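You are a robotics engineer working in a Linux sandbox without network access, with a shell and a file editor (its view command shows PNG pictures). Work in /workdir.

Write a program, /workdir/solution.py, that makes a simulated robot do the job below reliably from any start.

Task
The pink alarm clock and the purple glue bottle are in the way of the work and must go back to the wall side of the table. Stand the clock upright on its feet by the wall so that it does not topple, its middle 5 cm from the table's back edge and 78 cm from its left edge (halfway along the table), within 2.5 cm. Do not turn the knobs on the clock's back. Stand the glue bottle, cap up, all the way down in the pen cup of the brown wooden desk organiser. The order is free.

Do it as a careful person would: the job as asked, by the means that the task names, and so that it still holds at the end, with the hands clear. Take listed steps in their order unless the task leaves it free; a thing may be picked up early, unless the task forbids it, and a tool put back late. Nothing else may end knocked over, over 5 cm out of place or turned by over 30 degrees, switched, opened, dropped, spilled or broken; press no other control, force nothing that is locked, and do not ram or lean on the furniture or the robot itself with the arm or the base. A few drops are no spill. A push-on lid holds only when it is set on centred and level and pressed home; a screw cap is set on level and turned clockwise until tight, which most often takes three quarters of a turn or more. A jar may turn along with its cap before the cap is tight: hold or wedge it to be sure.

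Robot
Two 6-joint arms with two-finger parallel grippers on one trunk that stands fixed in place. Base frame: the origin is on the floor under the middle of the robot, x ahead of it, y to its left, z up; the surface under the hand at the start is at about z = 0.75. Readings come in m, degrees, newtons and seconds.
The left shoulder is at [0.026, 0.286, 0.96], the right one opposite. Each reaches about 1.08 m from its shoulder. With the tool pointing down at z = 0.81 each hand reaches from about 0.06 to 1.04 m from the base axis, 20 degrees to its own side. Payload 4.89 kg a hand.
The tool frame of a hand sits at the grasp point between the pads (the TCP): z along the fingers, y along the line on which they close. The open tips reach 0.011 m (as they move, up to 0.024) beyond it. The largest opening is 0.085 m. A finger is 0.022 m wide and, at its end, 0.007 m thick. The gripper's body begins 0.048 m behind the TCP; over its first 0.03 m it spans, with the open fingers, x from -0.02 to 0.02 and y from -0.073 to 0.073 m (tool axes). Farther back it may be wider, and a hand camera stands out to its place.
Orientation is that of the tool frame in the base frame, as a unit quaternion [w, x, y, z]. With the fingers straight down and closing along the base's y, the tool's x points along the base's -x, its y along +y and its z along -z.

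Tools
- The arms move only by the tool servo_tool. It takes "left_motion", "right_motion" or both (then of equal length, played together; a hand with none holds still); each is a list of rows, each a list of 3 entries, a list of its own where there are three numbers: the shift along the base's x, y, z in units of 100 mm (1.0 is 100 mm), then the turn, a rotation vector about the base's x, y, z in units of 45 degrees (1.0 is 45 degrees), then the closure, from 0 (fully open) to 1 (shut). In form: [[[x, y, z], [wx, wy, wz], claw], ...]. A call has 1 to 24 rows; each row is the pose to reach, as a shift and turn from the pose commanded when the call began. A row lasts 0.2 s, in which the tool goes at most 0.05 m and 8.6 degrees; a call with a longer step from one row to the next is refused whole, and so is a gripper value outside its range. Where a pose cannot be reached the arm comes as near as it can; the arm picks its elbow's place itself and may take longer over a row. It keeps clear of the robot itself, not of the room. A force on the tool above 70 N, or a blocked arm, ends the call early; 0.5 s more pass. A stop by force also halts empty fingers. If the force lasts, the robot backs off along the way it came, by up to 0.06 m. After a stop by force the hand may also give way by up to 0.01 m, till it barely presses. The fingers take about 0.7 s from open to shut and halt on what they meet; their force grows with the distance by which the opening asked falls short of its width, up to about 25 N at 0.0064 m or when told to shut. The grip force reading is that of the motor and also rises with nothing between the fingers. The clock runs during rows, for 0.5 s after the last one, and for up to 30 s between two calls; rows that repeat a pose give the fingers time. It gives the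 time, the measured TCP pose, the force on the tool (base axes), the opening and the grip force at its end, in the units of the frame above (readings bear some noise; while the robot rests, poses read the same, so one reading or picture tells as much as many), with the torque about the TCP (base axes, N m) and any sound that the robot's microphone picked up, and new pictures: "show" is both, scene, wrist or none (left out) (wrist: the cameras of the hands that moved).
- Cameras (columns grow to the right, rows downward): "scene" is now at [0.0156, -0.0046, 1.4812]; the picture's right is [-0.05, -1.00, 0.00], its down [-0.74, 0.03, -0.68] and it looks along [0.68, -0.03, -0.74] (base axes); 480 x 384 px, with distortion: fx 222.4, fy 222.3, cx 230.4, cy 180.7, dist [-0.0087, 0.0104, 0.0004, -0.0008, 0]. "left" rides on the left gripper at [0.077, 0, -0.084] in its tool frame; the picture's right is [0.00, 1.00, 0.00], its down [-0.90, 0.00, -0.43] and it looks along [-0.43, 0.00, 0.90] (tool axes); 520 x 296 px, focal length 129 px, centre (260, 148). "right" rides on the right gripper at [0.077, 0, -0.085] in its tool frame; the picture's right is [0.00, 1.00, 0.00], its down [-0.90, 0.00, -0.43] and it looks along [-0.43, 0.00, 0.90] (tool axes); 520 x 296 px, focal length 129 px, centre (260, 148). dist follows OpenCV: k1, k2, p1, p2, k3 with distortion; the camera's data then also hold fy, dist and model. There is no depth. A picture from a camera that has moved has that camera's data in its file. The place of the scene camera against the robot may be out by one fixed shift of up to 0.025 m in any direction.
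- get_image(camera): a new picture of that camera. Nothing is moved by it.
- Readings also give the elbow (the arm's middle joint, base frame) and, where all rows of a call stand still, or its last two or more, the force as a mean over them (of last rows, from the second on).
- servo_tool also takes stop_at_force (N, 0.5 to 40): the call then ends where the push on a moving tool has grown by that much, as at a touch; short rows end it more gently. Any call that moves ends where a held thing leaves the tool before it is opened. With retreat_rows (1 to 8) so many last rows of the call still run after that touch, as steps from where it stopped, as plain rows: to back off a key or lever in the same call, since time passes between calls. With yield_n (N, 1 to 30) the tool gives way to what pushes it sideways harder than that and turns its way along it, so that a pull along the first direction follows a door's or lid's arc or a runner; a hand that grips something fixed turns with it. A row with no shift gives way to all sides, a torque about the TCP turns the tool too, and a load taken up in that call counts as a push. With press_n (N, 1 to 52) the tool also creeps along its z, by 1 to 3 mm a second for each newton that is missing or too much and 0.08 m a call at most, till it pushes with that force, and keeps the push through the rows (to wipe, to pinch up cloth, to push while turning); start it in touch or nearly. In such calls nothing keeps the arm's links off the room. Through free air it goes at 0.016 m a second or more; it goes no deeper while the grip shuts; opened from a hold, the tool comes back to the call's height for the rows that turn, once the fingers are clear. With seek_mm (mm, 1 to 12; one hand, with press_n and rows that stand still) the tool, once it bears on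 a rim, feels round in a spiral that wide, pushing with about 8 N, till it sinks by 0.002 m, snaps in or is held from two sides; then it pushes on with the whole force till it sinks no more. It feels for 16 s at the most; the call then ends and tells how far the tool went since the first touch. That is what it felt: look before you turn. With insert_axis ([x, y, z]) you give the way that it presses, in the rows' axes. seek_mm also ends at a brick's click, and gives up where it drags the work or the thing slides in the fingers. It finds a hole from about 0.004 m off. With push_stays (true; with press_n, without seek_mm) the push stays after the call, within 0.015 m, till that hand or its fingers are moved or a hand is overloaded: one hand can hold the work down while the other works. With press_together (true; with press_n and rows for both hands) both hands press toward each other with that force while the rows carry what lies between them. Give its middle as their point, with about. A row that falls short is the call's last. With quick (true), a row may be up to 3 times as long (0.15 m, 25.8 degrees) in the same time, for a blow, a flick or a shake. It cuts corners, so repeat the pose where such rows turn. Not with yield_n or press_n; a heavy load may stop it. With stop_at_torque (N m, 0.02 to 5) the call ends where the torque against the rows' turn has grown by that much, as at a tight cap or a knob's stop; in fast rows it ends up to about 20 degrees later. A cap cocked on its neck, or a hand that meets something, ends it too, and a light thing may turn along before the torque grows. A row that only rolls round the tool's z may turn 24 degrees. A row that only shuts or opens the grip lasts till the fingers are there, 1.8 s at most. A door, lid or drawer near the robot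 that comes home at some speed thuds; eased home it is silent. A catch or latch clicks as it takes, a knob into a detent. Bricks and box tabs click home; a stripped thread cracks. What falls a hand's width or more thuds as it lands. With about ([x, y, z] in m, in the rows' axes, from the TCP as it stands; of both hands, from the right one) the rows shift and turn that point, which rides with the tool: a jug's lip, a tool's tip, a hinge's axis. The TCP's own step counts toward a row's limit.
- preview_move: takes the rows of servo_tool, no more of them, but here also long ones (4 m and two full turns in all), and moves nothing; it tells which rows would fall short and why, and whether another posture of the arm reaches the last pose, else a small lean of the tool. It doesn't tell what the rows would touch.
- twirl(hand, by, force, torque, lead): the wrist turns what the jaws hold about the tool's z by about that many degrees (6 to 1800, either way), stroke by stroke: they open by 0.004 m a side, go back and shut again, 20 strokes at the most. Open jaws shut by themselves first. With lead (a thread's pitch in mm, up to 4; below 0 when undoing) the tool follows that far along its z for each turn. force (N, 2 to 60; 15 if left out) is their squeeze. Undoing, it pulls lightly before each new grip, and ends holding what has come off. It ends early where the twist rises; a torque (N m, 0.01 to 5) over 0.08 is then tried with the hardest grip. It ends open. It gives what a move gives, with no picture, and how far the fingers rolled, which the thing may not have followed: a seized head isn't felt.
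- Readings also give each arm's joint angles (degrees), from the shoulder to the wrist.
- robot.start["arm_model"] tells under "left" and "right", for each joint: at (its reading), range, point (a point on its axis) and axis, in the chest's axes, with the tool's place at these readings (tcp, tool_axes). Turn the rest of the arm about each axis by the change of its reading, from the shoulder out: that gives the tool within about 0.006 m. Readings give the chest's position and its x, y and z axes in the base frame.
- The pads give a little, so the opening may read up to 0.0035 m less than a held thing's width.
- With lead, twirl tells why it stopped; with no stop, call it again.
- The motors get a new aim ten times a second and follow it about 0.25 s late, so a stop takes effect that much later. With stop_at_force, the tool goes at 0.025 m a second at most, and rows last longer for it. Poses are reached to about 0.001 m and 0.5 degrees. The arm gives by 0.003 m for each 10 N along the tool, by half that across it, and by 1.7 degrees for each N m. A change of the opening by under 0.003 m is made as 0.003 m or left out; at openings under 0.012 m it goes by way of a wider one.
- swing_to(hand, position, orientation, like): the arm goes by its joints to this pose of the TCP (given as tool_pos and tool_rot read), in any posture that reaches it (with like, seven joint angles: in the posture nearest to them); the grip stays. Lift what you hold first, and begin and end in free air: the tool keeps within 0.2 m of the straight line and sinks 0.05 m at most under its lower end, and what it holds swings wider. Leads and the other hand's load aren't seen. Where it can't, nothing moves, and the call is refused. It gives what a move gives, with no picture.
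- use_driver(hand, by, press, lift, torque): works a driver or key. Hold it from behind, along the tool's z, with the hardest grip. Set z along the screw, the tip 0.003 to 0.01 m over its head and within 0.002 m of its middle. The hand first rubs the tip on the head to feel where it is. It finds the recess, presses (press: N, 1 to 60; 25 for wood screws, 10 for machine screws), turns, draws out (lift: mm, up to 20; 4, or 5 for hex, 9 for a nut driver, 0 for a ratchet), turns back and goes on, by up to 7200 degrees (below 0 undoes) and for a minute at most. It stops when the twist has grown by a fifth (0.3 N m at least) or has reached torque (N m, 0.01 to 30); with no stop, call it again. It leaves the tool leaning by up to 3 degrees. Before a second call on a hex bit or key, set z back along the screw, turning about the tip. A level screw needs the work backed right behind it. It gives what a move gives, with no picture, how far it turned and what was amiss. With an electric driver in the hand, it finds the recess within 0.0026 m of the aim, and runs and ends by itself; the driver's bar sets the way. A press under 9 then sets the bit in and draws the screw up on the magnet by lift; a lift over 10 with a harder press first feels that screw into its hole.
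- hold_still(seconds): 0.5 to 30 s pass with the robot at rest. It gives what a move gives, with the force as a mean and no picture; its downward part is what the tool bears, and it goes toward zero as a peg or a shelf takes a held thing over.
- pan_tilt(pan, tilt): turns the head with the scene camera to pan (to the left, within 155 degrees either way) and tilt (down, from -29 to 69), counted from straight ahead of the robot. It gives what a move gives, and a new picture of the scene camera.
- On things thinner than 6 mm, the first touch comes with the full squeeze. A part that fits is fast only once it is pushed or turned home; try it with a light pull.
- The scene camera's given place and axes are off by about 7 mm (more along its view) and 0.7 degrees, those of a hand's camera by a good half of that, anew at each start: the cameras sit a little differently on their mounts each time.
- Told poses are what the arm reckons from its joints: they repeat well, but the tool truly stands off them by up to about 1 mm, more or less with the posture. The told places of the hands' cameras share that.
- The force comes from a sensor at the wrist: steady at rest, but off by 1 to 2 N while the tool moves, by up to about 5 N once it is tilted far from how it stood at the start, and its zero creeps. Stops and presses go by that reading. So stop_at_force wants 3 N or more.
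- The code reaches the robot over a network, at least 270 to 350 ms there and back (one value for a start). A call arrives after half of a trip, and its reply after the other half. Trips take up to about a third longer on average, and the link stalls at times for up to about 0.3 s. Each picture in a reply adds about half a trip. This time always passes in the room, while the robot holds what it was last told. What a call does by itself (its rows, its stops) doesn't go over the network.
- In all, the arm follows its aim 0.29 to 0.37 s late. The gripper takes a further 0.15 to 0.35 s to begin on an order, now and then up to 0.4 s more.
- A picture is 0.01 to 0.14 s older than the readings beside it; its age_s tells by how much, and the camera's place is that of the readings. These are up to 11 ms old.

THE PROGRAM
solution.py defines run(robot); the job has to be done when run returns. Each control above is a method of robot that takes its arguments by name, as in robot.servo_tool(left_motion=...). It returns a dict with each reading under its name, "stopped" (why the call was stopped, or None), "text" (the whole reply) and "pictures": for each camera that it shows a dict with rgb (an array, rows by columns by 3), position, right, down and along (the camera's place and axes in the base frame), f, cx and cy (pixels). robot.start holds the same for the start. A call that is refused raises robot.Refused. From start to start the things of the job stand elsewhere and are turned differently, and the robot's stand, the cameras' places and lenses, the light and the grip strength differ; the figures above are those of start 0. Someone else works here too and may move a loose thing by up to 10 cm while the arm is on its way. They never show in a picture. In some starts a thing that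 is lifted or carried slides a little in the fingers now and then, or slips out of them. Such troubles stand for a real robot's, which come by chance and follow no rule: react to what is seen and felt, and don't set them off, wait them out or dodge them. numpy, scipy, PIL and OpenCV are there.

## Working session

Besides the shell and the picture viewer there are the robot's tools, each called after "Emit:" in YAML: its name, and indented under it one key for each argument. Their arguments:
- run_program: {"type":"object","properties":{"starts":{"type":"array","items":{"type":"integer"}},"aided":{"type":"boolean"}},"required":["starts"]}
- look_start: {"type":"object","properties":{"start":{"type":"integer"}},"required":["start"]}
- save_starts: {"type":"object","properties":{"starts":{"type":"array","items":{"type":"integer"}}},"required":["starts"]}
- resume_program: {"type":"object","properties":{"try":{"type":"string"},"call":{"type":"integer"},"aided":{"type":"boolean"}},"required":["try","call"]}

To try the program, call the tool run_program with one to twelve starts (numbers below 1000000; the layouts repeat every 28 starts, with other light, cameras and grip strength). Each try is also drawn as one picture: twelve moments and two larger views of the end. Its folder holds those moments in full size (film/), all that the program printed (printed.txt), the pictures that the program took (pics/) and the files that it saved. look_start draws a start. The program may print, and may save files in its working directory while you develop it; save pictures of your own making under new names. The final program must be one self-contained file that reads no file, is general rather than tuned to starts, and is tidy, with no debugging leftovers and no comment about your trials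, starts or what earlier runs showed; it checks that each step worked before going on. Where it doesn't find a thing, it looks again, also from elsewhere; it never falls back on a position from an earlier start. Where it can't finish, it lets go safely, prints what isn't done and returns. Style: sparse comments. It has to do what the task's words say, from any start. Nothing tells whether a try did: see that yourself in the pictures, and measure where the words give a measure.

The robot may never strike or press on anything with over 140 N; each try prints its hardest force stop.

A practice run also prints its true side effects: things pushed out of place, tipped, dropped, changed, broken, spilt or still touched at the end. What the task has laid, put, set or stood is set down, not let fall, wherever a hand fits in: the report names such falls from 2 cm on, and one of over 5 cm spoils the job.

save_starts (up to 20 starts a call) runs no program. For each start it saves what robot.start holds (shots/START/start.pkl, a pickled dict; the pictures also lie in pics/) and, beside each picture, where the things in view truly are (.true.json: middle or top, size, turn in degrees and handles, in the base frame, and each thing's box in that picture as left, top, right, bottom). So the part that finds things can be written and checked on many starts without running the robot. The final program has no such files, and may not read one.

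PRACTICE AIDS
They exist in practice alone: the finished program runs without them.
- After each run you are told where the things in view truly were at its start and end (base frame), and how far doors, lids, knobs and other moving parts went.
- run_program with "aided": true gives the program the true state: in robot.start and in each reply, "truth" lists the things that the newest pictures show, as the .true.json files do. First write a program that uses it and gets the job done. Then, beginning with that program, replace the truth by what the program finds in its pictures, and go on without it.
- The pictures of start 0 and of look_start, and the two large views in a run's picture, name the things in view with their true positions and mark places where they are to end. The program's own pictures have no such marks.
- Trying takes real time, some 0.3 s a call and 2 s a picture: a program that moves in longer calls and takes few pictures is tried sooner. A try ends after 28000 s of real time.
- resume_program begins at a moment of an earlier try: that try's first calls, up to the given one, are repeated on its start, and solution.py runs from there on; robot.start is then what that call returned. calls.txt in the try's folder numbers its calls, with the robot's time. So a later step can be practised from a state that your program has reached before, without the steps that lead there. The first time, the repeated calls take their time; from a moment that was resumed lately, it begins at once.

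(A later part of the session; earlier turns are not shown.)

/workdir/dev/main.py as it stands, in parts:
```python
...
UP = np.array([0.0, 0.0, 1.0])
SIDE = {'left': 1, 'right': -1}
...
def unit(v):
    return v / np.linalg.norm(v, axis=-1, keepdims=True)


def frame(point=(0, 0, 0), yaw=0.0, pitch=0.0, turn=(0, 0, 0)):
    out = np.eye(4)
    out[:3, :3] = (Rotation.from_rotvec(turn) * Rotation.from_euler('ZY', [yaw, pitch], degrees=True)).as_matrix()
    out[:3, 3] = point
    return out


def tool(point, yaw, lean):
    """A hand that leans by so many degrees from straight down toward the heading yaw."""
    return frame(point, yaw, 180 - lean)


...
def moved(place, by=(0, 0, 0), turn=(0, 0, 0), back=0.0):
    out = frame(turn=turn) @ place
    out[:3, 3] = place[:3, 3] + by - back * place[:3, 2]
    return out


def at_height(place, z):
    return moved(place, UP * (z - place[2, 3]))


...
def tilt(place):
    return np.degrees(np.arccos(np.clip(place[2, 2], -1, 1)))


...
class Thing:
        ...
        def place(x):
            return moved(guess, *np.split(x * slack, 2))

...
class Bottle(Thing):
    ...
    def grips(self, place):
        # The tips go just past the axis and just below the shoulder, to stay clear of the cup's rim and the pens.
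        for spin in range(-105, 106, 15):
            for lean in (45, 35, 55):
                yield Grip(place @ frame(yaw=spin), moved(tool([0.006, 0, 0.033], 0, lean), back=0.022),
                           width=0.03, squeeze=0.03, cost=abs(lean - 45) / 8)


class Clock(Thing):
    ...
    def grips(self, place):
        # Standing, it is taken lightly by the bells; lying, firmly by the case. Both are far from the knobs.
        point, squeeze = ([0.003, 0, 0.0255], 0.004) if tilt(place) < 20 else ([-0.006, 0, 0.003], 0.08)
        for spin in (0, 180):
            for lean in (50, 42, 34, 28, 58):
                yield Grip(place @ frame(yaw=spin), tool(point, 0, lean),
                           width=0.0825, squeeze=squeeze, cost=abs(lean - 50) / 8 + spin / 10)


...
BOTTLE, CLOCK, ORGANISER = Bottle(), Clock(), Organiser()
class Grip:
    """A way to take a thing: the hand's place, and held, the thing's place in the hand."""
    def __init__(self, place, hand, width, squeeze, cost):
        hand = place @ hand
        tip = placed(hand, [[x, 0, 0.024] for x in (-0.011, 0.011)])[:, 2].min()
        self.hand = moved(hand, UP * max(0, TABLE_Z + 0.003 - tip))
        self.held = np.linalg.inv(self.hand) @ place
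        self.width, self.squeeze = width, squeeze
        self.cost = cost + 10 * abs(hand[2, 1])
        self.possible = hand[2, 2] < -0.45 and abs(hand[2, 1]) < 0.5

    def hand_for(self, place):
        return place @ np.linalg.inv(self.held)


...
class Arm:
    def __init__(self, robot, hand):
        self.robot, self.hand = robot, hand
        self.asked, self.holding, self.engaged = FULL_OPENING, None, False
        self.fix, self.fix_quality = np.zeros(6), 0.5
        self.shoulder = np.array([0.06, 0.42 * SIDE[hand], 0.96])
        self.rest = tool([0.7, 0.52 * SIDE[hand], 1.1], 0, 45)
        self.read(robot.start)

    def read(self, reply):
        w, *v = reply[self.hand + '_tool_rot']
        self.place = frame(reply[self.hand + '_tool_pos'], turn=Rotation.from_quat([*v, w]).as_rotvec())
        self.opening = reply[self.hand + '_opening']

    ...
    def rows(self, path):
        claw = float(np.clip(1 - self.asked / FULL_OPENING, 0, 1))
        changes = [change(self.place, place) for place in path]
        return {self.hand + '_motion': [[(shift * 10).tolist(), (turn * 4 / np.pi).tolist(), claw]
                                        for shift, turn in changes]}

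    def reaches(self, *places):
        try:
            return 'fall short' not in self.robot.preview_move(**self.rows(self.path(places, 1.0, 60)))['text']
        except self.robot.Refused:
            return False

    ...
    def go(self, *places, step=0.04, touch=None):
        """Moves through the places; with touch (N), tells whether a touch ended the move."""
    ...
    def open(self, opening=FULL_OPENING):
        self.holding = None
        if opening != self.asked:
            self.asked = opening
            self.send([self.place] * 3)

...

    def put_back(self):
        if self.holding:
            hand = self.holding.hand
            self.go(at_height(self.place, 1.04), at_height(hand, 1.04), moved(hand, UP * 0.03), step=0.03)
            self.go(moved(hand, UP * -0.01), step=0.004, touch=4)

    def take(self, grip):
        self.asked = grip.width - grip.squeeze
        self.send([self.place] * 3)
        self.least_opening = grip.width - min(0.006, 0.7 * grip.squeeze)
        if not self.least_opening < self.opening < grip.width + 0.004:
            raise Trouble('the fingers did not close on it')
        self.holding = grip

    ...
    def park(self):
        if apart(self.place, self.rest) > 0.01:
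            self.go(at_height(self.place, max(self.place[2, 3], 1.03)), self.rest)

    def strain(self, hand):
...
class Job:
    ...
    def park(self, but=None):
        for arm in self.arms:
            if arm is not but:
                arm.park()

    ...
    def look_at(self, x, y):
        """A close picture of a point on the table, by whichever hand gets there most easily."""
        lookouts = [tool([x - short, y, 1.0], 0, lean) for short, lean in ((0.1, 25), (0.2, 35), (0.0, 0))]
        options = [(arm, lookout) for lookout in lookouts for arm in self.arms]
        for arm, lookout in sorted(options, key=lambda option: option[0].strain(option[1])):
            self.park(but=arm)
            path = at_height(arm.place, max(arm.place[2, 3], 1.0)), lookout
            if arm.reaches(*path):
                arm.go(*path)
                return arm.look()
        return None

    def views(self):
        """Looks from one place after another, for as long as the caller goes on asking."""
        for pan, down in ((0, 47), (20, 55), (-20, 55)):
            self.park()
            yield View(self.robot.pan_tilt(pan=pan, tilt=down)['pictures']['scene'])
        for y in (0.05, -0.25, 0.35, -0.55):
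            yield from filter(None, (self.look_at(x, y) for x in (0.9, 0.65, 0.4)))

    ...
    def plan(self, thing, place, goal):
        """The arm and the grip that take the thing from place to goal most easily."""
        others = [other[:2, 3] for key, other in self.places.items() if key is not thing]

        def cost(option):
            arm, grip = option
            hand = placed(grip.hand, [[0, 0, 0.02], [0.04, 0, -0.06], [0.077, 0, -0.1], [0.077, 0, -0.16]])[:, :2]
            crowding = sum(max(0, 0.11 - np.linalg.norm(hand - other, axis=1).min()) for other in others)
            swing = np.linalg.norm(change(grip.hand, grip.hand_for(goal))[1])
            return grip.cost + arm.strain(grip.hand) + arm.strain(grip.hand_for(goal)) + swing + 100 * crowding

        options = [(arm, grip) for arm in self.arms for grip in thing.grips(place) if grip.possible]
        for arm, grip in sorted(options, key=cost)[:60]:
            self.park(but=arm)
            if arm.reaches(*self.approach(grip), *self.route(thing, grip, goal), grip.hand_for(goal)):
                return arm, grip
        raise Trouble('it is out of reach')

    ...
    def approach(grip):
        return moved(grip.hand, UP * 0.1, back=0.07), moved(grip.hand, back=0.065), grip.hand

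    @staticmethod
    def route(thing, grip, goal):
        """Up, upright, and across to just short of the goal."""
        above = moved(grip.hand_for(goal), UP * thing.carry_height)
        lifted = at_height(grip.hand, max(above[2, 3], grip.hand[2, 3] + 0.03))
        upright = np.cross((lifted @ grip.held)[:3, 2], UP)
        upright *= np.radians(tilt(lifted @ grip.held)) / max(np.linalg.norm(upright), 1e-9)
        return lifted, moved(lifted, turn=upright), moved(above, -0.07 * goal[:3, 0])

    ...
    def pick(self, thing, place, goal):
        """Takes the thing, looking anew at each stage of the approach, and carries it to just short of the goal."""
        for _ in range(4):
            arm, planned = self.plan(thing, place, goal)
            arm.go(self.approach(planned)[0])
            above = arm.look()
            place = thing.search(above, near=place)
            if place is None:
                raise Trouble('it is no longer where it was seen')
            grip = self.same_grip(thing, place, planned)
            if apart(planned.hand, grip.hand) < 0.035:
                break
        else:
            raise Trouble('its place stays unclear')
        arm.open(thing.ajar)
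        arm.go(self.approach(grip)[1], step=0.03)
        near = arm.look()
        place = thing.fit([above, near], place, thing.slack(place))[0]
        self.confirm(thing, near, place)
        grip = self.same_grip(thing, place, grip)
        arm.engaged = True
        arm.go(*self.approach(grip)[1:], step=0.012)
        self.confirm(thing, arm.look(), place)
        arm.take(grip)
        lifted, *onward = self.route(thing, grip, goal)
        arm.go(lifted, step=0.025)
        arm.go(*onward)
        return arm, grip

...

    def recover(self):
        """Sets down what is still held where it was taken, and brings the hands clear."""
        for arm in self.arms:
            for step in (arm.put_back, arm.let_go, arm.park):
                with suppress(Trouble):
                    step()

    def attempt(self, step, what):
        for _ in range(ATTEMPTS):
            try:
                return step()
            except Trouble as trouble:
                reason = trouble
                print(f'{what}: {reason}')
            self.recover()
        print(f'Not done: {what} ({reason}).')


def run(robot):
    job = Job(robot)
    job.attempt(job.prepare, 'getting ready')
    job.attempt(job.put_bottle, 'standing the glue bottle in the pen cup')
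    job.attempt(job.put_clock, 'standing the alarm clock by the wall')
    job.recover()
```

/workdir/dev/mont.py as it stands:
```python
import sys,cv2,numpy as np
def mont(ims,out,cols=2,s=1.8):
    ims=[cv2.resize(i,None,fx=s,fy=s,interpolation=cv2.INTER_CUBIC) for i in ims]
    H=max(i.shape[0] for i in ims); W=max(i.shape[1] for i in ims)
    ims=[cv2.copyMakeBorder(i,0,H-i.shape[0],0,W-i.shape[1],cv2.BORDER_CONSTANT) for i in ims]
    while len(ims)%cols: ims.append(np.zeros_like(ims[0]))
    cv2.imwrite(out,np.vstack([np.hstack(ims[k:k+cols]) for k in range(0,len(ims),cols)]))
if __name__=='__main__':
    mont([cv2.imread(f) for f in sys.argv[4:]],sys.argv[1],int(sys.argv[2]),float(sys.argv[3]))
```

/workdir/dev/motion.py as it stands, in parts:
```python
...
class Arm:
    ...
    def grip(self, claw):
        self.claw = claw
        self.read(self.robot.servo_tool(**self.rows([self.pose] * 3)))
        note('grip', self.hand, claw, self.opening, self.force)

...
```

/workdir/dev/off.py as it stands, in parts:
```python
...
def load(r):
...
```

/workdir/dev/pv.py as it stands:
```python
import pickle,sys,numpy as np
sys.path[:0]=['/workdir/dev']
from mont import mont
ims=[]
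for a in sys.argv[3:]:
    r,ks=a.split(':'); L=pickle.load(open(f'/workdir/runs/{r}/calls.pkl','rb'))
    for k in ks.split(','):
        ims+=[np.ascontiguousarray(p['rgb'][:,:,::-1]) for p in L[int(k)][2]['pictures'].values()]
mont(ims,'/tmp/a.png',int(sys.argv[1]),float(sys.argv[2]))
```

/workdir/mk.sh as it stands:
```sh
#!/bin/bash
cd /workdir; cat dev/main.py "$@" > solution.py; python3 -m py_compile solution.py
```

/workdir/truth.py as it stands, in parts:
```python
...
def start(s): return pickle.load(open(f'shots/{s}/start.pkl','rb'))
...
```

```bash
cd /workdir; python3 - <<'E'
import pickle
L=pickle.load(open('runs/022_start8/calls.pkl','rb'))
for k in (111,120,121,123,124):
    n,a,r=L[k]; print(k,n,a if k>=123 else ''); print(r['text'][:1100]); print()
E
```

```text
111 preview_move 
every row is in reach

120 servo_tool 
time_s: 207.2
left_tool_pos: [0.8897, -0.0705, 0.9162]
left_tool_rot: [0.293, 0.001, 0.956, -0.001]
left_ft_force: [0.5, 2.5, -3.7]
left_moment: [-0.32, -0.11, -0.25]
left_opening: 0.0824
left_gripper_force: 15.7
left_joint angles: [26.1, 61.6, 0.0, 42.8, 135.8, 104.2, 22.0]
left_elbow: [0.393, 0.2491, 1.1621]
right_tool_pos: [0.7005, -0.5194, 1.0995]
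right_tool_rot: [0.379, -0.004, 0.925, 0.001]
right_ft_force: [0.1, -0.1, -0.1]
right_moment: [-0.02, -0.08, 0.12]
right_opening: 0.0852
right_gripper_force: 0.1
right_joint angles: [-28.2, 4.9, 0.0, 111.9, 157.8, 70.4, -21.3]
right_elbow: [0.0961, -0.431, 1.3829]
left joints allow a turn about the tool's z of: [190.0, -150.0]
chest position: [0.0, -0.0001, 0.96]
chest axes: [[1.0, 0.0001, 0.0], [-0.0001, 1.0, 0.0], [0.0, 0.0, 1.0]]
head pan, tilt: [-0.1, 47.1]

121 servo_tool 
time_s: 209.4
left_tool_pos: [0.9583, -0.0707, 0.907]
left_tool_rot: [0.294, 0.0, 0.956, -0.001]
left_ft_force: [0.3, 2.3, -3.4]
left_moment: [-0.31, -0.14, -0.24]
left_opening: 0.0824
left_gripper_force: 15.2
left_joint angles: [24.2, 82.1, 0.0, 2.6, 116.5, 103.2, 20.4]
left_elbow: [0.441, 0.241, 1.0179]
right_tool_pos: [0.7003, -0.5196, 1.0996]
right_tool_rot: [0.379, -0.004, 0.925, 0.001]
right_ft_force: [1.1, -0.5, -0.1]
right_moment: [0.03, 0.02, 0.16]
right_opening: 0.0852
right_gripper_force: 0.2
right_joint angles: [-28.3, 4.9, 0.0, 111.9, 157.8, 70.4, -21.3]
right_elbow: [0.0952, -0.4309, 1.3831]
left joints allow a turn about the tool's z of: [190.0, -150.0]
chest position: [0.0, -0.0001, 0.96]
chest axes: [[1.0, 0.0, -0.0001], [0.0, 1.0, 0.0], [0.0001, 0.0, 1.0]]
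head pan, tilt: [-0.1, 47.1]

123 servo_tool {'left_motion': [[[0.007940587189164683, -0.00012357581756258784, -0.08436020425116153], [0.0027600618317828486, 0.02170244692748183, 0.011560512623383354], 0.07647058823529418], [[0.015881174378330476, -0.0002471516351251757, -0.16872040850232306], [0.005520123663565695, 0.04340489385496354, 0.023121025246766697], 0.07647058823529418]]}
time_s: 211.0
left_tool_pos: [0.9583, -0.0706, 0.9067]
left_tool_rot: [0.294, 0.0, 0.956, -0.001]
left_ft_force: [0.6, 2.5, -3.5]
left_moment: [-0.33, -0.1, -0.26]
left_opening: 0.0824
left_gripper_force: 15.4
left_joint angles: [24.2, 82.1, 0.0, 2.6, 116.5, 103.2, 20.4]
left_elbow: [0.441, 0.241, 1.0179]
left hand out of reach, approached as far as the arm can: row 1 (row 1: joint 3 at its end (1 is at the shoulder); short by 0.009 m and 1.0 degrees)
right_tool_pos: [0.7003, -0.5196, 1.0995]
right_tool_rot: [0.379, -0.004, 0.925, 0.001]
right_ft_force: [1.1, -0.4, -0.1]
right_moment: [0.02, 0.02, 0.15]
right_opening: 0.0852
right_gripper_force: 0.1
right_joint angles: [-28.3, 4.9, 0.0, 111.9, 157.8, 70.4, -21.3]
right_elbow: [0.0952, -0.4309, 1.3831]
left joints allow a turn about the tool's z of: [190.0, -150.0]
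chest position: [-0.0001, -0.0001, 0.96]
chest axes: [[1.0, 0.0, -0.0001], [0.0, 1.0, 0.0], [0.0001, 0.0, 1.0]]
head pan, tilt: [-0.1, 47.1]

124 servo_tool {'left_motion': [[[0.0, 0.0, 0.26660000000000017], [0.0, 0.0, 0.0], 0.07647058823529418], [[0.0, 0.0, 0.5332000000000003], [0.0, 0.0, 0.0], 0.07647058823529418], [[0.0, 0.0, 0.7998000000000005], [0.0, 0.0, 0.0], 0.07647058823529418], [[0.0, 0.0, 1.0663999999999996], [0.0, 0.0, 0.0], 0.07647058823529418], [[0.0, 0.0, 1.3330000000000009], [0.0, 0.0, 0.0], 0.07647058823529418], [[-0.26185222500350824, -0.11643424580269429, 1.3330000000000009], [9.322820644081489e-05, 9.249291153690113e-05, -0.00011180373481929755], 0.07647058823529418], [[-0.5237044500070165, -0.23286849160538844, 1.3330000000000009], [0.00018645641288162976, 0.0001849858230737275, -0.00022360746963859517], 0.07647058823529418], [[-0.7855566750105258, -0.3493027374080826, 1.3330000000000009], [0.0002796846193224447, 0.00027747873461052936, -0.00033541120445789243], 0.07647058823529418], [[-1.047408900014034, -0.4657369832107769, 1.3330000000000009], [0.0003729128257632594, 0.00036997164614739825, -0.00044721493927718997], 0.07647058823529418], [[-1.3092611250175423, -0.5821712290134712, 1.3330000000000009], [0.0004661410322040745, 0.00046246455768434374, -0.0005590186740964877], 0.07647058823529418], [[-1.5711133500210506, -0.6986054748161652, 1.3330000000000009], [0.0005593692386448895, 0.0005549574692211678, -0.0006708224089157849], 0.07647058823529418], [[-1.83296557502456, -0.8150397206188595, 1.3330000000000009], [0.0006525974450857045, 0.00064745038075795, -0.0007826261437350821], 0.07647058823529418], [[-2.094817800028068, -0.9314739664215538, 1.3330000000000009], [0.000745825651526519, 0.0007399432922948889, -0.0008944298785543803], 0.07647058823529418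], [[-2.356670025031576, -1.0479082122242478, 1.3330000000000009], [0.000839053857967334, 0.0008324362038317372, -0.0010062336133736774], 0.07647058823529418], [[-2.6185222500350847, -1.1643424580269424, 1.3330000000000009], [0.0009322820644081492, 0.0009249291153685166, -0.0011180373481929748], 0.07647058823529418], [[-2.880374475038593, -1.2807767038296363, 1.3330000000000009], [0.001025510270848964, 0.0010174220269054631, -0.0012298410830122724], 0.07647058823529418], [[-3.1422267000421025, -1.3972109496323306, 1.3330000000000009], [0.0011187384772897786, 0.001109914938442332, -0.0013416448178315697], 0.07647058823529418], [[-3.404078925045609, -1.513645195435025, 1.3330000000000009], [0.0012119666837305944, 0.0012024078499790927, -0.0014534485526508675], 0.07647058823529418], [[-3.6659311500491185, -1.630079441237719, 1.3330000000000009], [0.0013051948901714096, 0.001294900761516069, -0.001565252287470165], 0.07647058823529418], [[-3.927783375052627, -1.7465136870404132, 1.3330000000000009], [0.0013984230966122243, 0.0013873936730528418, -0.0016770560222894627], 0.07647058823529418], [[-4.1896356000561354, -1.8629479328431076, 1.3330000000000009], [0.001491651303053039, 0.0014798865845896745, -0.0017888597571087596], 0.07647058823529418], [[-4.451487825059645, -1.9793821786458021, 1.3330000000000009], [0.0015848795094938538, 0.0015723794961265644, -0.0019006634919280575], 0.07647058823529418], [[-4.713340050063152, -2.0958164244484956, 1.3330000000000009], [0.0016781077159346686, 0.001664872407663369, -0.0020124672267473544], 0.07647058823529418], [[-4.975192275066661, -2.21225067025119, 1.3330000000000009], [0.0017713359223754837, 0.0017573653192003093, -0.0021242709615666524], 0.07647058823529418]]}
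time_s: 212.1
left_tool_pos: [0.957, -0.0689, 0.9239]
left_tool_rot: [0.294, 0.0, 0.956, -0.001]
left_ft_force: [0.6, 2.4, -3.4]
left_moment: [-0.3, -0.08, -0.26]
left_opening: 0.0824
left_gripper_force: 16.2
left_joint angles: [24.2, 81.6, 0.0, 1.1, 114.6, 103.2, 20.4]
left_elbow: [0.441, 0.241, 1.022]
left hand out of reach, approached as far as the arm can: row 1 (row 1: joint 3 at its end (1 is at the shoulder); short by 0.009 m and 0.0 degrees)
right_tool_pos: [0.7003, -0.5196, 1.0995]
right_tool_rot: [0.379, -0.004, 0.925, 0.001]
right_ft_force: [-0.3, -0.1, -0.1]
right_moment: [-0.01, -0.11, 0.13]
right_opening: 0.0852
right_gripper_force: 0.1
right_joint angles: [-28.3, 4.9, 0.0, 111.9, 157.8, 70.4, -21.3]
right_elbow: [0.0952, -0.4309, 1.3831]
left joints allow a turn about the tool's z of: [190.0, -150.0]
chest position: [-0.0001, -0.0001, 0.96]
chest axes: [[1.0, 0.0, 0.0], [0.0, 1.0, 0.0], [0.0, 0.0, 1.0]]
head pan, tilt: [-0.1, 47.1]
```

View /workdir/runs/022_start8/film.png

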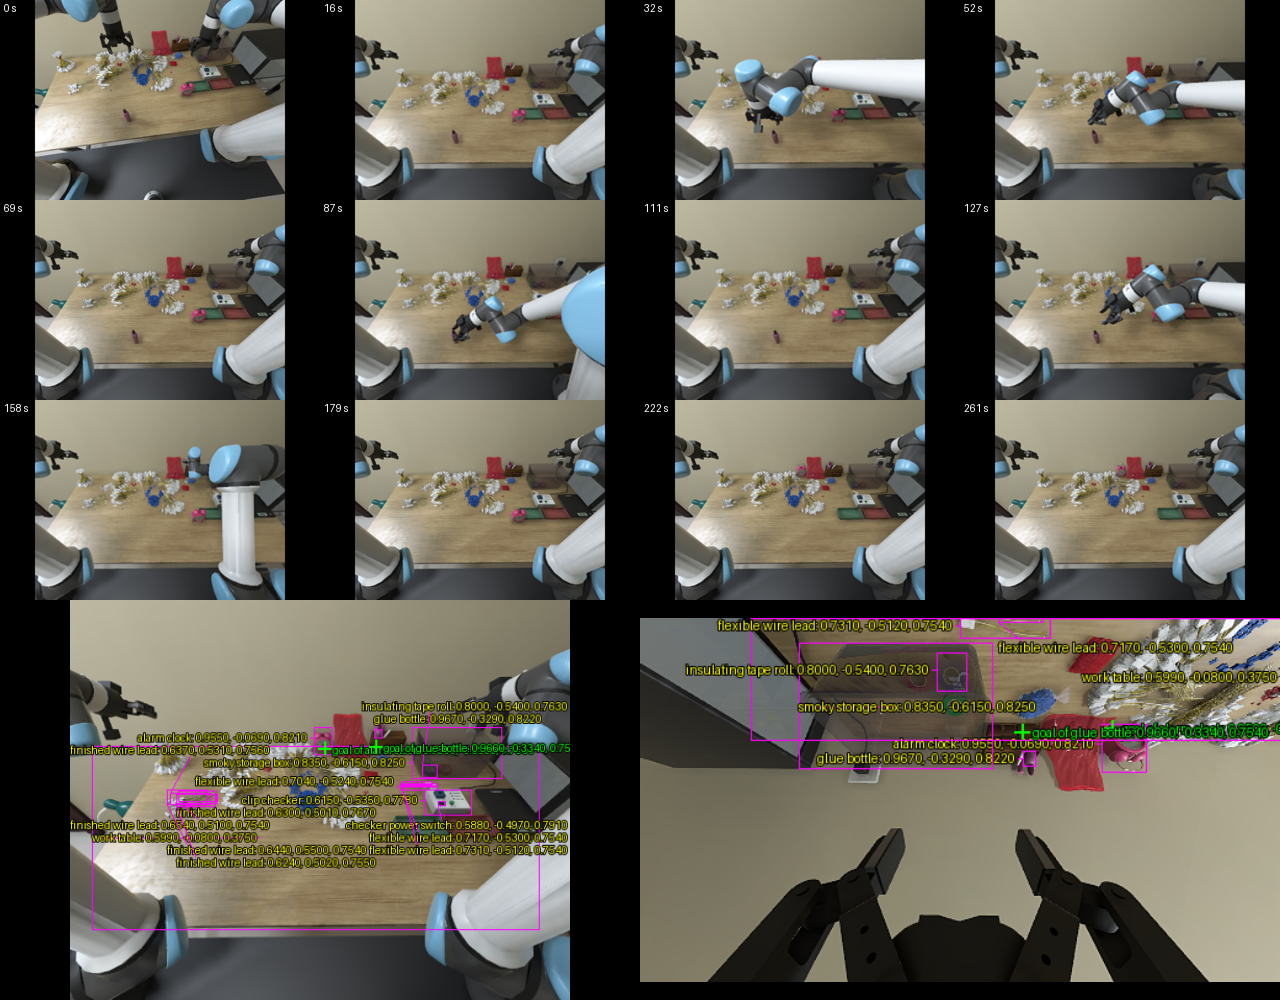

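```bash
cd /workdir; python3 - <<'E'
import pickle,json,glob
s=pickle.load(open('shots/0/start.pkl','rb'))
m=s['arm_model']['right']
print(m.keys() if isinstance(m,dict) else len(m))
for j in (m['joints'] if 'joints' in m else m): print(j)
print({k:v for k,v in m.items() if k!='joints'})
seen={}
for f in glob.glob('shots/*/**/*.true.json',recursive=True):
    T=json.load(open(f)); T=T if isinstance(T,list) else T.get('things',T)
    k=f.split('/')[1]
    TT=json.load(open(glob.glob(f'shots/{k}/**/*scene*.true.json',recursive=True)[0])); TT=TT if isinstance(TT,list) else TT.get('things',TT)
    tb=[t for t in TT if t['name']=='work table'][0]['centre']
    for t in T:
        if 'centre' in t and 'size' in t and t['centre'][2]+t['size'][2]/2>0.815: seen[t['name']]=([round(t['centre'][0]-tb[0],3),round(t['centre'][1]-tb[1],3),t['centre'][2]],t['size'],t.get('yaw'))
for k,v in seen.items(): print(k,v)
E
```

```text
dict_keys(['at', 'range', 'point', 'axis', 'slides', 'tcp', 'tool_axes'])
at
range
point
axis
slides
tcp
tool_axes
{'at': [-8.42, 13.44, 0.0, 86.21, 99.68, 90.07, -8.43], 'range': [[-170.0, 170.0], [-95.0, 112.0], [0.0, 0.0], [2.0, 164.0], [-66.0, 273.0], [-170.0, 170.0], [-175.0, 175.0]], 'point': [[0.06, -0.42, 0.0], [0.0802, -0.2835, 0.0], [0.0802, -0.2835, 0.0], [0.1587, -0.4275, 0.4134], [0.541, -0.4841, 0.3476], [0.5596, -0.3585, 0.3476], [0.6586, -0.3733, 0.2477]], 'axis': [[0.0, 0.0, 1.0], [0.1464, 0.9892, 0.0], [0.0, 0.0, 0.0], [0.1464, 0.9892, 0.0], [-0.1464, -0.9892, 0.0], [-0.9892, 0.1464, -0.0005], [0.0003, -0.0012, -1.0]], 'slides': [False, False, False, False, False, False, False], 'tcp': [0.6586, -0.3734, 0.1056], 'tool_axes': [[-1.0, -0.0001, -0.0003], [-0.0001, 1.0, -0.0012], [0.0003, -0.0012, -1.0]]}
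alarm clock ([-0.139, -0.211, 0.821], [0.083, 0.052, 0.144], -90.0)
glue bottle ([-0.295, -0.099, 0.818], [0.031, 0.031, 0.137], 148.0)
glue bottle cap ([-0.295, -0.099, 0.88], [0.017, 0.017, 0.031], 148.0)
stiff wire lead ([0.116, 0.301, 0.766], [0.022, 0.032, 0.151], -35.0)
smoky storage box ([0.236, -0.535, 0.825], [0.27, 0.18, 0.15], -90.0)
```

```bash
cd /workdir; grep -n "pan_tilt" runs/022_start14/notes.txt | head -3; python3 dev/pv.py 2 1.5 022_start14:5 022_start8:5
```

```text
7:5 pan_tilt {'pan': 0, 'tilt': 47} 
13:10 pan_tilt {'pan': 0, 'tilt': 47} 
20:15 pan_tilt {'pan': 0, 'tilt': 47} 
```

View /tmp/a.png

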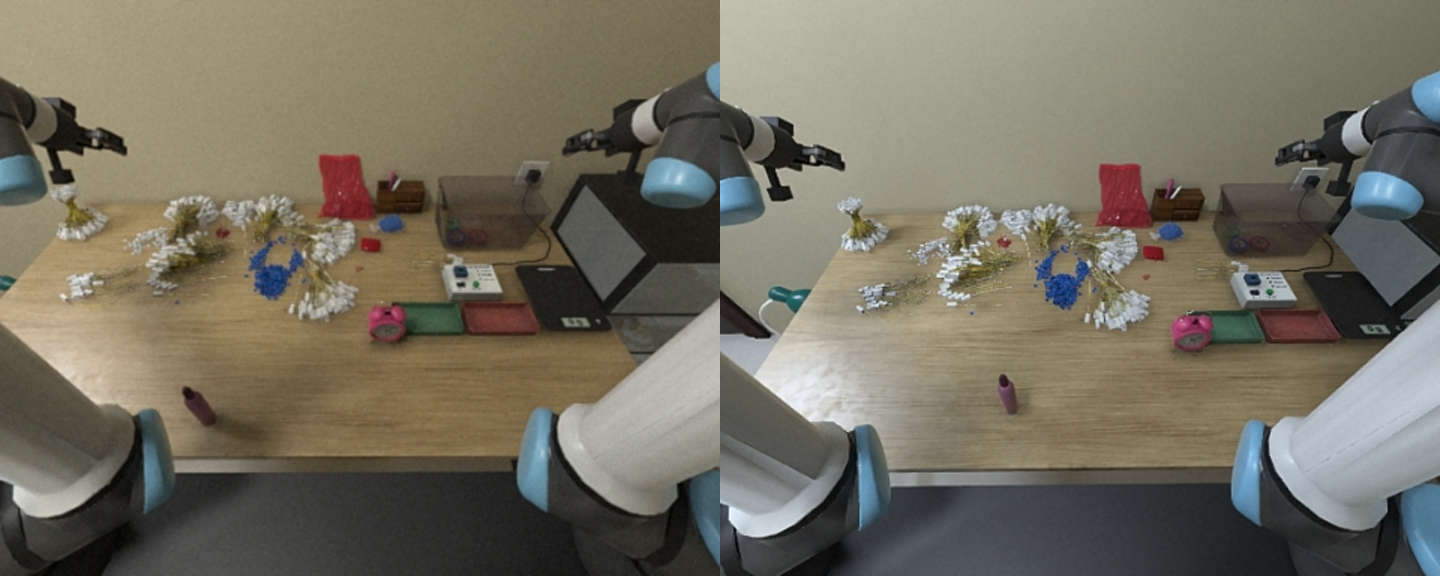

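```bash
cd /workdir; python3 - <<'E'
s=open('dev/main.py').read()
def rep(a,b,n=1):
    global s
    assert s.count(a)==n,(a,s.count(a)); s=s.replace(a,b)
rep('''        point, squeeze = ([0.003, 0, 0.0255], 0.004) if tilt(place) < 20 else ([-0.006, 0, 0.003], 0.08)
        for spin in (0, 180):
            for lean in (50, 42, 34, 28, 58):
                yield Grip(''','''        for spin in (0, 180):
            for lean in (50, 42, 34, 28, 22, 58):
                bells = [0.003 if lean > 30 else -0.003, 0, 0.0255]
                point, squeeze = (bells, 0.004) if tilt(place) < 20 else ([-0.006, 0, 0.003], 0.08)
                yield Grip(''')
rep('''    def put_back(self):
        if self.holding:
            hand = self.holding.hand
            self.go(at_height(self.place, 1.04), at_height(hand, 1.04), moved(hand, UP * 0.03), step=0.03)
            self.go(moved(hand, UP * -0.01), step=0.004, touch=4)
''','''    def carry_back(self):
        if self.holding:
            lifted, upright, _ = self.holding.route
            self.go(at_height(self.place, lifted[2, 3]), upright, lifted, step=0.03)

    def set_down(self):
        if self.holding:
            self.go(at_height(self.place, self.holding.hand[2, 3] - 0.015), step=0.005, touch=4)
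            self.holding = None

    def retire(self):
        """Sets down what is still held, where it was taken if possible, and brings the hand clear."""
        for step in (self.carry_back, self.set_down):
            with suppress(Trouble):
                step()
        if not self.holding:
            for step in (self.let_go, self.park):
                with suppress(Trouble):
                    step()
''')
a=s.index('    def recover(self):'); b=s.index('    def attempt(self')
s=s[:a]+'''    def retire(self):
        for arm in self.arms:
            arm.retire()

'''+s[b:]
rep("self.recover()","self.retire()"); rep("job.recover()","job.retire()")
rep("lookouts = [tool([x - short, y, 1.0], 0, lean) for short, lean in ((0.1, 25), (0.2, 35), (0.0, 0))]",
    "lookouts = [tool([min(x - short, 0.82), max(y, -0.4), 1.0], 0, lean) for short, lean in ((0.1, 25), (0, 0))]")
rep("for y in (0.05, -0.25, 0.35, -0.55):","for y in (0.05, -0.3, 0.4):")
rep('''        options = [(arm, grip) for arm in self.arms for grip in thing.grips(place) if grip.possible]
''','''        options = [(arm, grip) for arm in self.arms for grip in thing.grips(place) if grip.possible and not arm.holding]
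''')
rep('''            if arm.reaches(*self.approach(grip), *self.route(thing, grip, goal), grip.hand_for(goal)):
''','''            beyond = moved(grip.hand_for(goal), 0.025 * unit(goal[:3, 3] - arm.shoulder))
            if arm.reaches(*self.approach(grip), *self.route(thing, grip, goal),
                           moved(beyond, UP * thing.carry_height), beyond):
''')
rep('''        return moved(grip.hand, UP * 0.1, back=0.07), moved(grip.hand, back=0.065), grip.hand
''','''        return moved(grip.hand, UP * 0.125, back=0.035), moved(grip.hand, UP * 0.035, back=0.035), grip.hand
''')
rep('''        arm.take(grip)
        lifted, *onward = self.route(thing, grip, goal)
        arm.go(lifted, step=0.025)
        arm.go(*onward)
''','''        grip.route = self.route(thing, grip, goal)
        arm.take(grip)
        arm.go(grip.route[0], step=0.025)
        arm.go(*grip.route[1:])
''')
rep('''        self.width, self.squeeze = width, squeeze
''','''        self.width, self.squeeze, self.route = width, squeeze, None
''')
open('dev/main.py','w').write(s)
open('dev/x_reach.py','w').write('''
def run(robot):
    job = Job(robot); job.park()
    n = [0]; _re = Arm.reaches
    def re(self, *p): n[0] += 1; return _re(self, *p)
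    Arm.reaches = re
    f = open('notes.txt', 'a')
    def one(thing, p, goal):
        n[0] = 0
        try:
            a, g = job.plan(thing, p, goal)
            return '%s y%.0f l%.0f n%d' % (a.hand[0], np.degrees(np.arctan2(-g.hand[0, 1], g.hand[1, 1])), 180 - tilt(g.hand), n[0])
        except Trouble: return 'NONE'
    job.places = {}
    for tx in (0.549, 0.599, 0.649, 0.699):
        print('clock', tx, [(ty, one(CLOCK, frame([tx - .142, ty - .211, .811]), frame([tx + .357, ty + .005, .811]))) for ty in (-.23, -.18, -.13, -.08, -.03, .02, .07, .17, .27)], file=f, flush=True)
    for tx in (0.549, 0.599, 0.649, 0.699):
        for ty in (-.18, -.08, .12, .27):
            job.places = {CLOCK: frame([tx - .139, ty - .211, .811])}
            goal = frame([tx + .368, ty - .249, .822], -15)
            print('bottle', tx, ty, [one(BOTTLE, frame([tx + dx, ty + dy, .818]), goal) for dx, dy in ((-.34, .2), (-.34, 0), (-.3, -.21), (-.17, .2), (-.17, -.08))], file=f, flush=True)
''')
E
./mk.sh dev/x_reach.py
```

```text
(no output)
```

Emit:
run_program:
  starts: [9]
  aided: true

```text
start 9: the program ran to its end; ended at 391 s after 1018 calls; force stops 0; side effects: none; picture: runs/023_start9/film.png
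truly, at the start (base frame, m): alarm clock middle [0.46, -0.091, 0.821], turned -90.0 degrees; work table middle [0.599, 0.12, 0.375], turned -90.0 degrees; glue bottle middle [0.365, 0.145, 0.818], turned 1.0 degrees; organiser pen cup top [0.966, -0.134, 0.754], turned -90.0 degrees; checker power switch middle [0.588, -0.297, 0.791], turned to -12.0 degrees (shut -12.0, open 12.0); checker test key middle [0.588, -0.335, 0.794], slid to -0.0 (shut 0.0, open 0.003); alarm switch middle [0.482, -0.086, 0.831], slid to 0.0 (shut 0.0, open 0.009); clip checker middle [0.615, -0.335, 0.778], turned -90.0 degrees; pass tray middle [0.503, -0.197, 0.763], turned -90.0 degrees; clock alarm knob middle [0.483, -0.075, 0.813], turned to -0.0 degrees (shut 0.0, open 360.0); flexible wire lead middle [0.678, -0.312, 0.754], turned -178.0 degrees; rework tray middle [0.503, -0.377, 0.763], turned -90.0 degrees; flexible wire lead middle [0.691, -0.318, 0.754], turned 179.0 degrees; flexible wire lead middle [0.612, 0.462, 0.754], turned 26.0 degrees; stiff wire lead middle [0.74, 0.382, 0.769], turned -173.0 degrees; glue bottle cap middle [0.365, 0.145, 0.88], turned 1.0 degrees
truly, at the end (base frame, m): alarm clock middle [0.46, -0.091, 0.821], turned -90.0 degrees; work table middle [0.599, 0.12, 0.375], turned -90.0 degrees; glue bottle middle [0.365, 0.145, 0.818], turned 1.0 degrees; organiser pen cup top [0.966, -0.134, 0.754], turned -90.0 degrees; stiff wire lead middle [0.694, 0.466, 0.775], turned -179.0 degrees; stiff wire lead middle [0.707, 0.449, 0.77], turned -167.0 degrees; stiff wire lead middle [0.722, 0.469, 0.769], turned -19.0 degrees; stiff wire lead middle [0.727, 0.436, 0.772], turned -168.0 degrees; stiff wire lead middle [0.695, 0.44, 0.77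], turned -11.0 degrees; stiff wire lead middle [0.694, 0.477, 0.771], turned -176.0 degrees; stiff wire lead middle [0.732, 0.453, 0.767], turned -10.0 degrees; stiff wire lead middle [0.695, 0.45, 0.764], turned 18.0 degrees; stiff wire lead middle [0.731, 0.453, 0.765], turned -174.0 degrees; stiff wire lead middle [0.677, 0.453, 0.763], turned 20.0 degrees; stiff wire lead middle [0.715, 0.421, 0.766], turned -35.0 degrees; stiff wire lead middle [0.745, 0.435, 0.769], turned 171.0 degrees
truly, parts that move: checker power switch turns from -12 (shut) to 12 (open) degrees: -12 at the start, -12 to -12 on the way, -12 at the end; checker test key slides from 0 (shut) to 3 (open) mm: -0 at the start, -0 to -0 on the way, -0 at the end; alarm switch slides from 0 (shut) to 9 (open) mm: 0 at the start, 0 to 0 on the way, 0 at the end; clock alarm knob turns from 0 (shut) to 360 (open) degrees: -0 at the start, -0 to -0 on the way, -0 at the end
```

```bash
cd /workdir; cat runs/023_start9/notes.txt; ./mk.sh dev/hook.py
```

```text
clock 0.549 [(-0.23, 'NONE'), (-0.18, 'NONE'), (-0.13, 'r y-0 l22 n12'), (-0.08, 'l y-0 l34 n4'), (-0.03, 'l y-0 l34 n4'), (0.02, 'l y-0 l50 n1'), (0.07, 'l y-0 l50 n1'), (0.17, 'l y-0 l50 n1'), (0.27, 'l y-0 l50 n1')]
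clock 0.599 [(-0.23, 'r y-0 l28 n6'), (-0.18, 'r y-0 l28 n8'), (-0.13, 'r y-0 l34 n8'), (-0.08, 'r y-0 l34 n8'), (-0.03, 'l y-0 l50 n1'), (0.02, 'l y-0 l50 n1'), (0.07, 'l y-0 l50 n1'), (0.17, 'l y-0 l50 n1'), (0.27, 'l y-0 l50 n1')]
clock 0.649 [(-0.23, 'r y-0 l42 n3'), (-0.18, 'r y-0 l42 n3'), (-0.13, 'r y-0 l50 n1'), (-0.08, 'r y-0 l50 n2'), (-0.03, 'r y-0 l50 n3'), (0.02, 'l y-0 l50 n1'), (0.07, 'l y-0 l50 n1'), (0.17, 'l y-0 l50 n1'), (0.27, 'l y-0 l50 n1')]
clock 0.699 [(-0.23, 'r y-0 l50 n1'), (-0.18, 'r y-0 l50 n1'), (-0.13, 'r y-0 l50 n1'), (-0.08, 'NONE'), (-0.03, 'NONE'), (0.02, 'NONE'), (0.07, 'NONE'), (0.17, 'l y-0 l50 n1'), (0.27, 'l y-0 l50 n1')]
bottle 0.549 -0.18 ['r y-105 l45 n2', 'r y-90 l45 n1', 'r y-105 l45 n1', 'r y-45 l45 n1', 'r y-60 l45 n1']
bottle 0.549 -0.08 ['r y105 l45 n1', 'r y-90 l45 n1', 'r y-90 l45 n1', 'r y-15 l45 n2', 'r y-45 l45 n1']
bottle 0.549 0.12 ['l y90 l45 n5', 'l y90 l45 n1', 'r y-75 l45 n1', 'r y45 l45 n1', 'r y-45 l45 n1']
bottle 0.549 0.27 ['l y105 l55 n17', 'l y90 l45 n1', 'l y75 l45 n1', 'l y-90 l45 n1', 'l y45 l45 n1']
bottle 0.599 -0.18 ['r y-75 l45 n1', 'r y-75 l45 n1', 'r y-105 l45 n1', 'r y-30 l45 n1', 'r y-60 l45 n1']
bottle 0.599 -0.08 ['r y105 l45 n2', 'r y-75 l45 n1', 'r y-75 l45 n1', 'r y-15 l45 n1', 'r y-45 l45 n1']
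bottle 0.599 0.12 ['NONE', 'r y105 l45 n3', 'r y-75 l45 n1', 'r y30 l45 n1', 'r y-15 l45 n1']
bottle 0.599 0.27 ['l y-105 l45 n1', 'l y90 l45 n1', 'l y75 l45 n1', 'l y-90 l45 n1', 'l y45 l45 n1']
bottle 0.649 -0.18 ['r y-60 l45 n1', 'r y-75 l45 n1', 'r y-105 l45 n1', 'r y-15 l45 n1', 'r y-60 l45 n1']
bottle 0.649 -0.08 ['r y105 l45 n2', 'r y-60 l45 n1', 'r y-75 l45 n1', 'r y-15 l45 n1', 'r y-45 l45 n1']
bottle 0.649 0.12 ['r y75 l45 n1', 'r y105 l45 n2', 'r y-60 l45 n1', 'r y30 l45 n1', 'r y-15 l45 n1']
bottle 0.649 0.27 ['l y-90 l55 n5', 'l y75 l55 n6', 'l y60 l55 n7', 'l y-75 l55 n10', 'l y45 l55 n12']
bottle 0.699 -0.18 ['r y-45 l45 n1', 'r y-60 l45 n1', 'r y-90 l45 n1', 'r y-15 l45 n1', 'r y-45 l45 n1']
bottle 0.699 -0.08 ['r y-15 l45 n2', 'r y-60 l45 n1', 'r y-75 l45 n1', 'r y-15 l45 n1', 'r y-30 l45 n1']
bottle 0.699 0.12 ['NONE', 'NONE', 'NONE', 'NONE', 'NONE']
bottle 0.699 0.27 ['NONE', 'NONE', 'NONE', 'NONE', 'NONE']
```

```bash
cd /workdir; python3 - <<'E'
s=open('dev/main.py').read()
def rep(a,b,n=1):
    global s
    assert s.count(a)==n,(a,s.count(a)); s=s.replace(a,b)
rep("tool([0.7, 0.52 * SIDE[hand], 1.1], 0, 45)","tool([0.65, 0.3 * SIDE[hand], 1.3], 0, 45)")
rep('''            self.go(at_height(self.place, max(self.place[2, 3], 1.03)), self.rest)
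''','''            if self.place[2, 3] < 0.97:
                with suppress(Trouble):
                    self.go(at_height(self.place, 1.0))
            self.go(self.rest)
''')
rep("sorted(options, key=cost)[:60]","sorted(options, key=cost)")
open('dev/main.py','w').write(s)
s=open('dev/x_reach.py').read()
s=s.replace("job.places = {}\n","job.places = {}\n    import pickle; pickle.dump([(0,0,robot.pan_tilt(pan=0,tilt=47)),(0,0,robot.get_image(camera='left'))],open('calls.pkl','wb')); print(robot.hold_still(seconds=.5)['text'],file=f)\n",1)
s=s.replace("for tx in (0.549, 0.599, 0.649, 0.699):\n        print('clock'","for tx in (0.549, 0.599):\n        print('clock'").replace("(-.23, -.18, -.13, -.08, -.03, .02, .07, .17, .27)","(-.18, -.13, -.08, -.03, .12)")
s=s.replace("for tx in (0.549, 0.599, 0.649, 0.699):\n        for ty in (-.18, -.08, .12, .27):","for tx in (0.599,):\n        for ty in (-.08, .07, .12, .17):").replace("((-.34, .2), (-.34, 0), (-.3, -.21), (-.17, .2), (-.17, -.08))","((-.37, .3), (-.37, .2), (-.34, .3), (-.34, .2), (-.37, .1), (-.37, 0), (-.37, -.2), (-.37, -.3), (-.17, .3))")
open('dev/x_reach.py','w').write(s)
E
./mk.sh dev/x_reach.py
```

```text
(no output)
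```

Emit:
run_program:
  starts: [9]
  aided: true

```text
start 9: the program ran to its end; ended at 40 s after 86 calls; force stops 0; side effects: none; picture: runs/024_start9/film.png
truly, at the start (base frame, m): alarm clock middle [0.46, -0.091, 0.821], turned -90.0 degrees; work table middle [0.599, 0.12, 0.375], turned -90.0 degrees; glue bottle middle [0.365, 0.145, 0.818], turned 1.0 degrees; organiser pen cup top [0.966, -0.134, 0.754], turned -90.0 degrees; checker power switch middle [0.588, -0.297, 0.791], turned to -12.0 degrees (shut -12.0, open 12.0); checker test key middle [0.588, -0.335, 0.794], slid to -0.0 (shut 0.0, open 0.003); alarm switch middle [0.482, -0.086, 0.831], slid to 0.0 (shut 0.0, open 0.009); clip checker middle [0.615, -0.335, 0.778], turned -90.0 degrees; pass tray middle [0.503, -0.197, 0.763], turned -90.0 degrees; clock alarm knob middle [0.483, -0.075, 0.813], turned to -0.0 degrees (shut 0.0, open 360.0); flexible wire lead middle [0.678, -0.312, 0.754], turned -178.0 degrees; rework tray middle [0.503, -0.377, 0.763], turned -90.0 degrees; flexible wire lead middle [0.691, -0.318, 0.754], turned 179.0 degrees; flexible wire lead middle [0.612, 0.462, 0.754], turned 26.0 degrees; stiff wire lead middle [0.74, 0.382, 0.769], turned -173.0 degrees; glue bottle cap middle [0.365, 0.145, 0.88], turned 1.0 degrees
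truly, at the end (base frame, m): alarm clock middle [0.46, -0.091, 0.821], turned -90.0 degrees; work table middle [0.599, 0.12, 0.375], turned -90.0 degrees; glue bottle middle [0.365, 0.145, 0.818], turned 1.0 degrees; organiser pen cup top [0.966, -0.134, 0.754], turned -90.0 degrees
truly, parts that move: checker power switch turns from -12 (shut) to 12 (open) degrees: -12 at the start, -12 to -12 on the way, -12 at the end; checker test key slides from 0 (shut) to 3 (open) mm: -0 at the start, -0 to -0 on the way, -0 at the end; alarm switch slides from 0 (shut) to 9 (open) mm: 0 at the start, 0 to 0 on the way, 0 at the end; clock alarm knob turns from 0 (shut) to 360 (open) degrees: -0 at the start, -0 to -0 on the way, -0 at the end
```

```bash
cd /workdir; grep -v "force\|moment\|chest\|tool_" runs/024_start9/notes.txt; ./mk.sh dev/hook.py;  python3 dev/pv.py 2 1.2 024_start9:0,1
```

```text
time_s: 8.5
left_opening: 0.0851
left_joint angles: [-2.0, -6.5, 0.0, 93.8, 132.3, 88.6, -1.2]
left_elbow: [0.0118, 0.411, 1.3819]
right_opening: 0.0851
right_joint angles: [-1.8, -6.4, 0.0, 93.7, 132.3, 88.8, -1.2]
right_elbow: [0.0128, -0.4109, 1.382]
head pan, tilt: [0.0, 47.1]
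clock 0.549 [(-0.18, 'r y180 l50 n13'), (-0.13, 'l y-0 l42 n2'), (-0.08, 'l y-0 l50 n1'), (-0.03, 'l y-0 l50 n1'), (0.12, 'l y-0 l50 n1')]
clock 0.599 [(-0.18, 'r y-0 l28 n8'), (-0.13, 'r y-0 l34 n8'), (-0.08, 'l y-0 l50 n1'), (-0.03, 'l y-0 l50 n1'), (0.12, 'l y-0 l50 n1')]
bottle 0.599 -0.08 ['r y90 l45 n1', 'r y105 l45 n1', 'r y75 l45 n1', 'r y-75 l45 n1', 'r y-90 l45 n1', 'r y-90 l45 n1', 'r y-90 l45 n1', 'r y-105 l45 n1', 'r y30 l45 n1']
bottle 0.599 0.07 ['r y90 l45 n1', 'r y90 l45 n1', 'r y75 l45 n1', 'r y75 l45 n1', 'r y105 l45 n1', 'r y-90 l45 n1', 'r y-90 l45 n1', 'r y-90 l45 n1', 'r y30 l45 n1']
bottle 0.599 0.12 ['r y90 l45 n1', 'r y90 l45 n1', 'r y75 l45 n1', 'r y75 l45 n1', 'r y90 l45 n1', 'r y105 l45 n2', 'r y-90 l45 n1', 'r y-90 l45 n1', 'r y45 l45 n1']
bottle 0.599 0.17 ['r y90 l45 n1', 'r y90 l45 n1', 'r y75 l45 n1', 'r y75 l45 n1', 'r y90 l45 n1', 'r y105 l45 n4', 'r y-90 l45 n1', 'r y-90 l45 n1', 'r y45 l45 n5']
```

View /tmp/a.png

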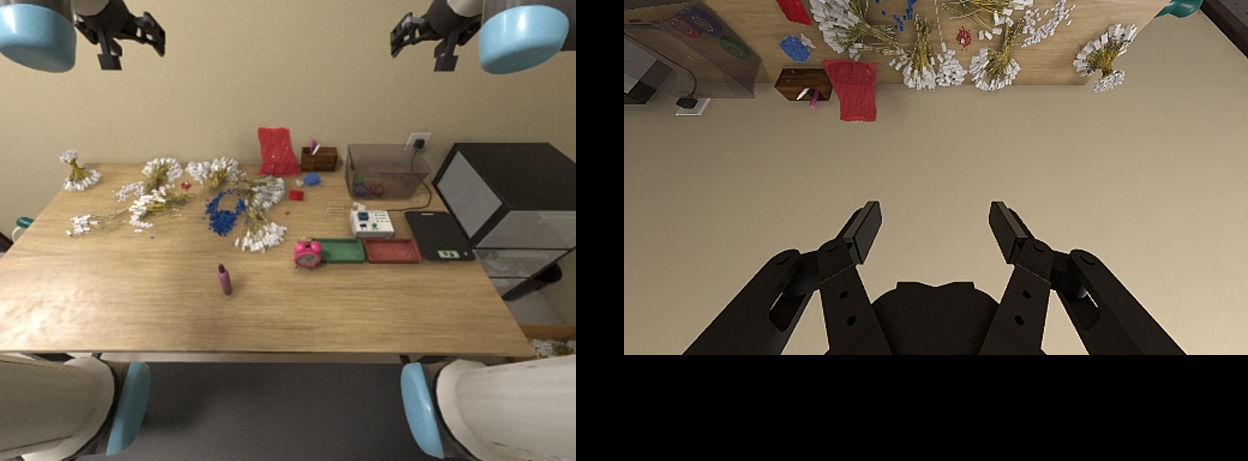

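```bash
cd /workdir; python3 - <<'E'
s=open('dev/main.py').read()
def rep(a,b,n=1):
    global s
    assert s.count(a)==n,(a,s.count(a)); s=s.replace(a,b)
rep('''        try:
            return 'fall short' not in self.robot.preview_move(**self.rows(self.path(places, 1.0, 60)))['text']
''','''        paths = (self.path(places, step, 200 * step) for step in (0.1, 0.15, 0.25, 0.6))
        path = next(path for path in paths if len(path) <= 24)
        try:
            return 'fall short' not in self.robot.preview_move(**self.rows(path))['text']
''')
open('dev/main.py','w').write(s)
E
./mk.sh dev/hook.py
```

```text
(no output)
```

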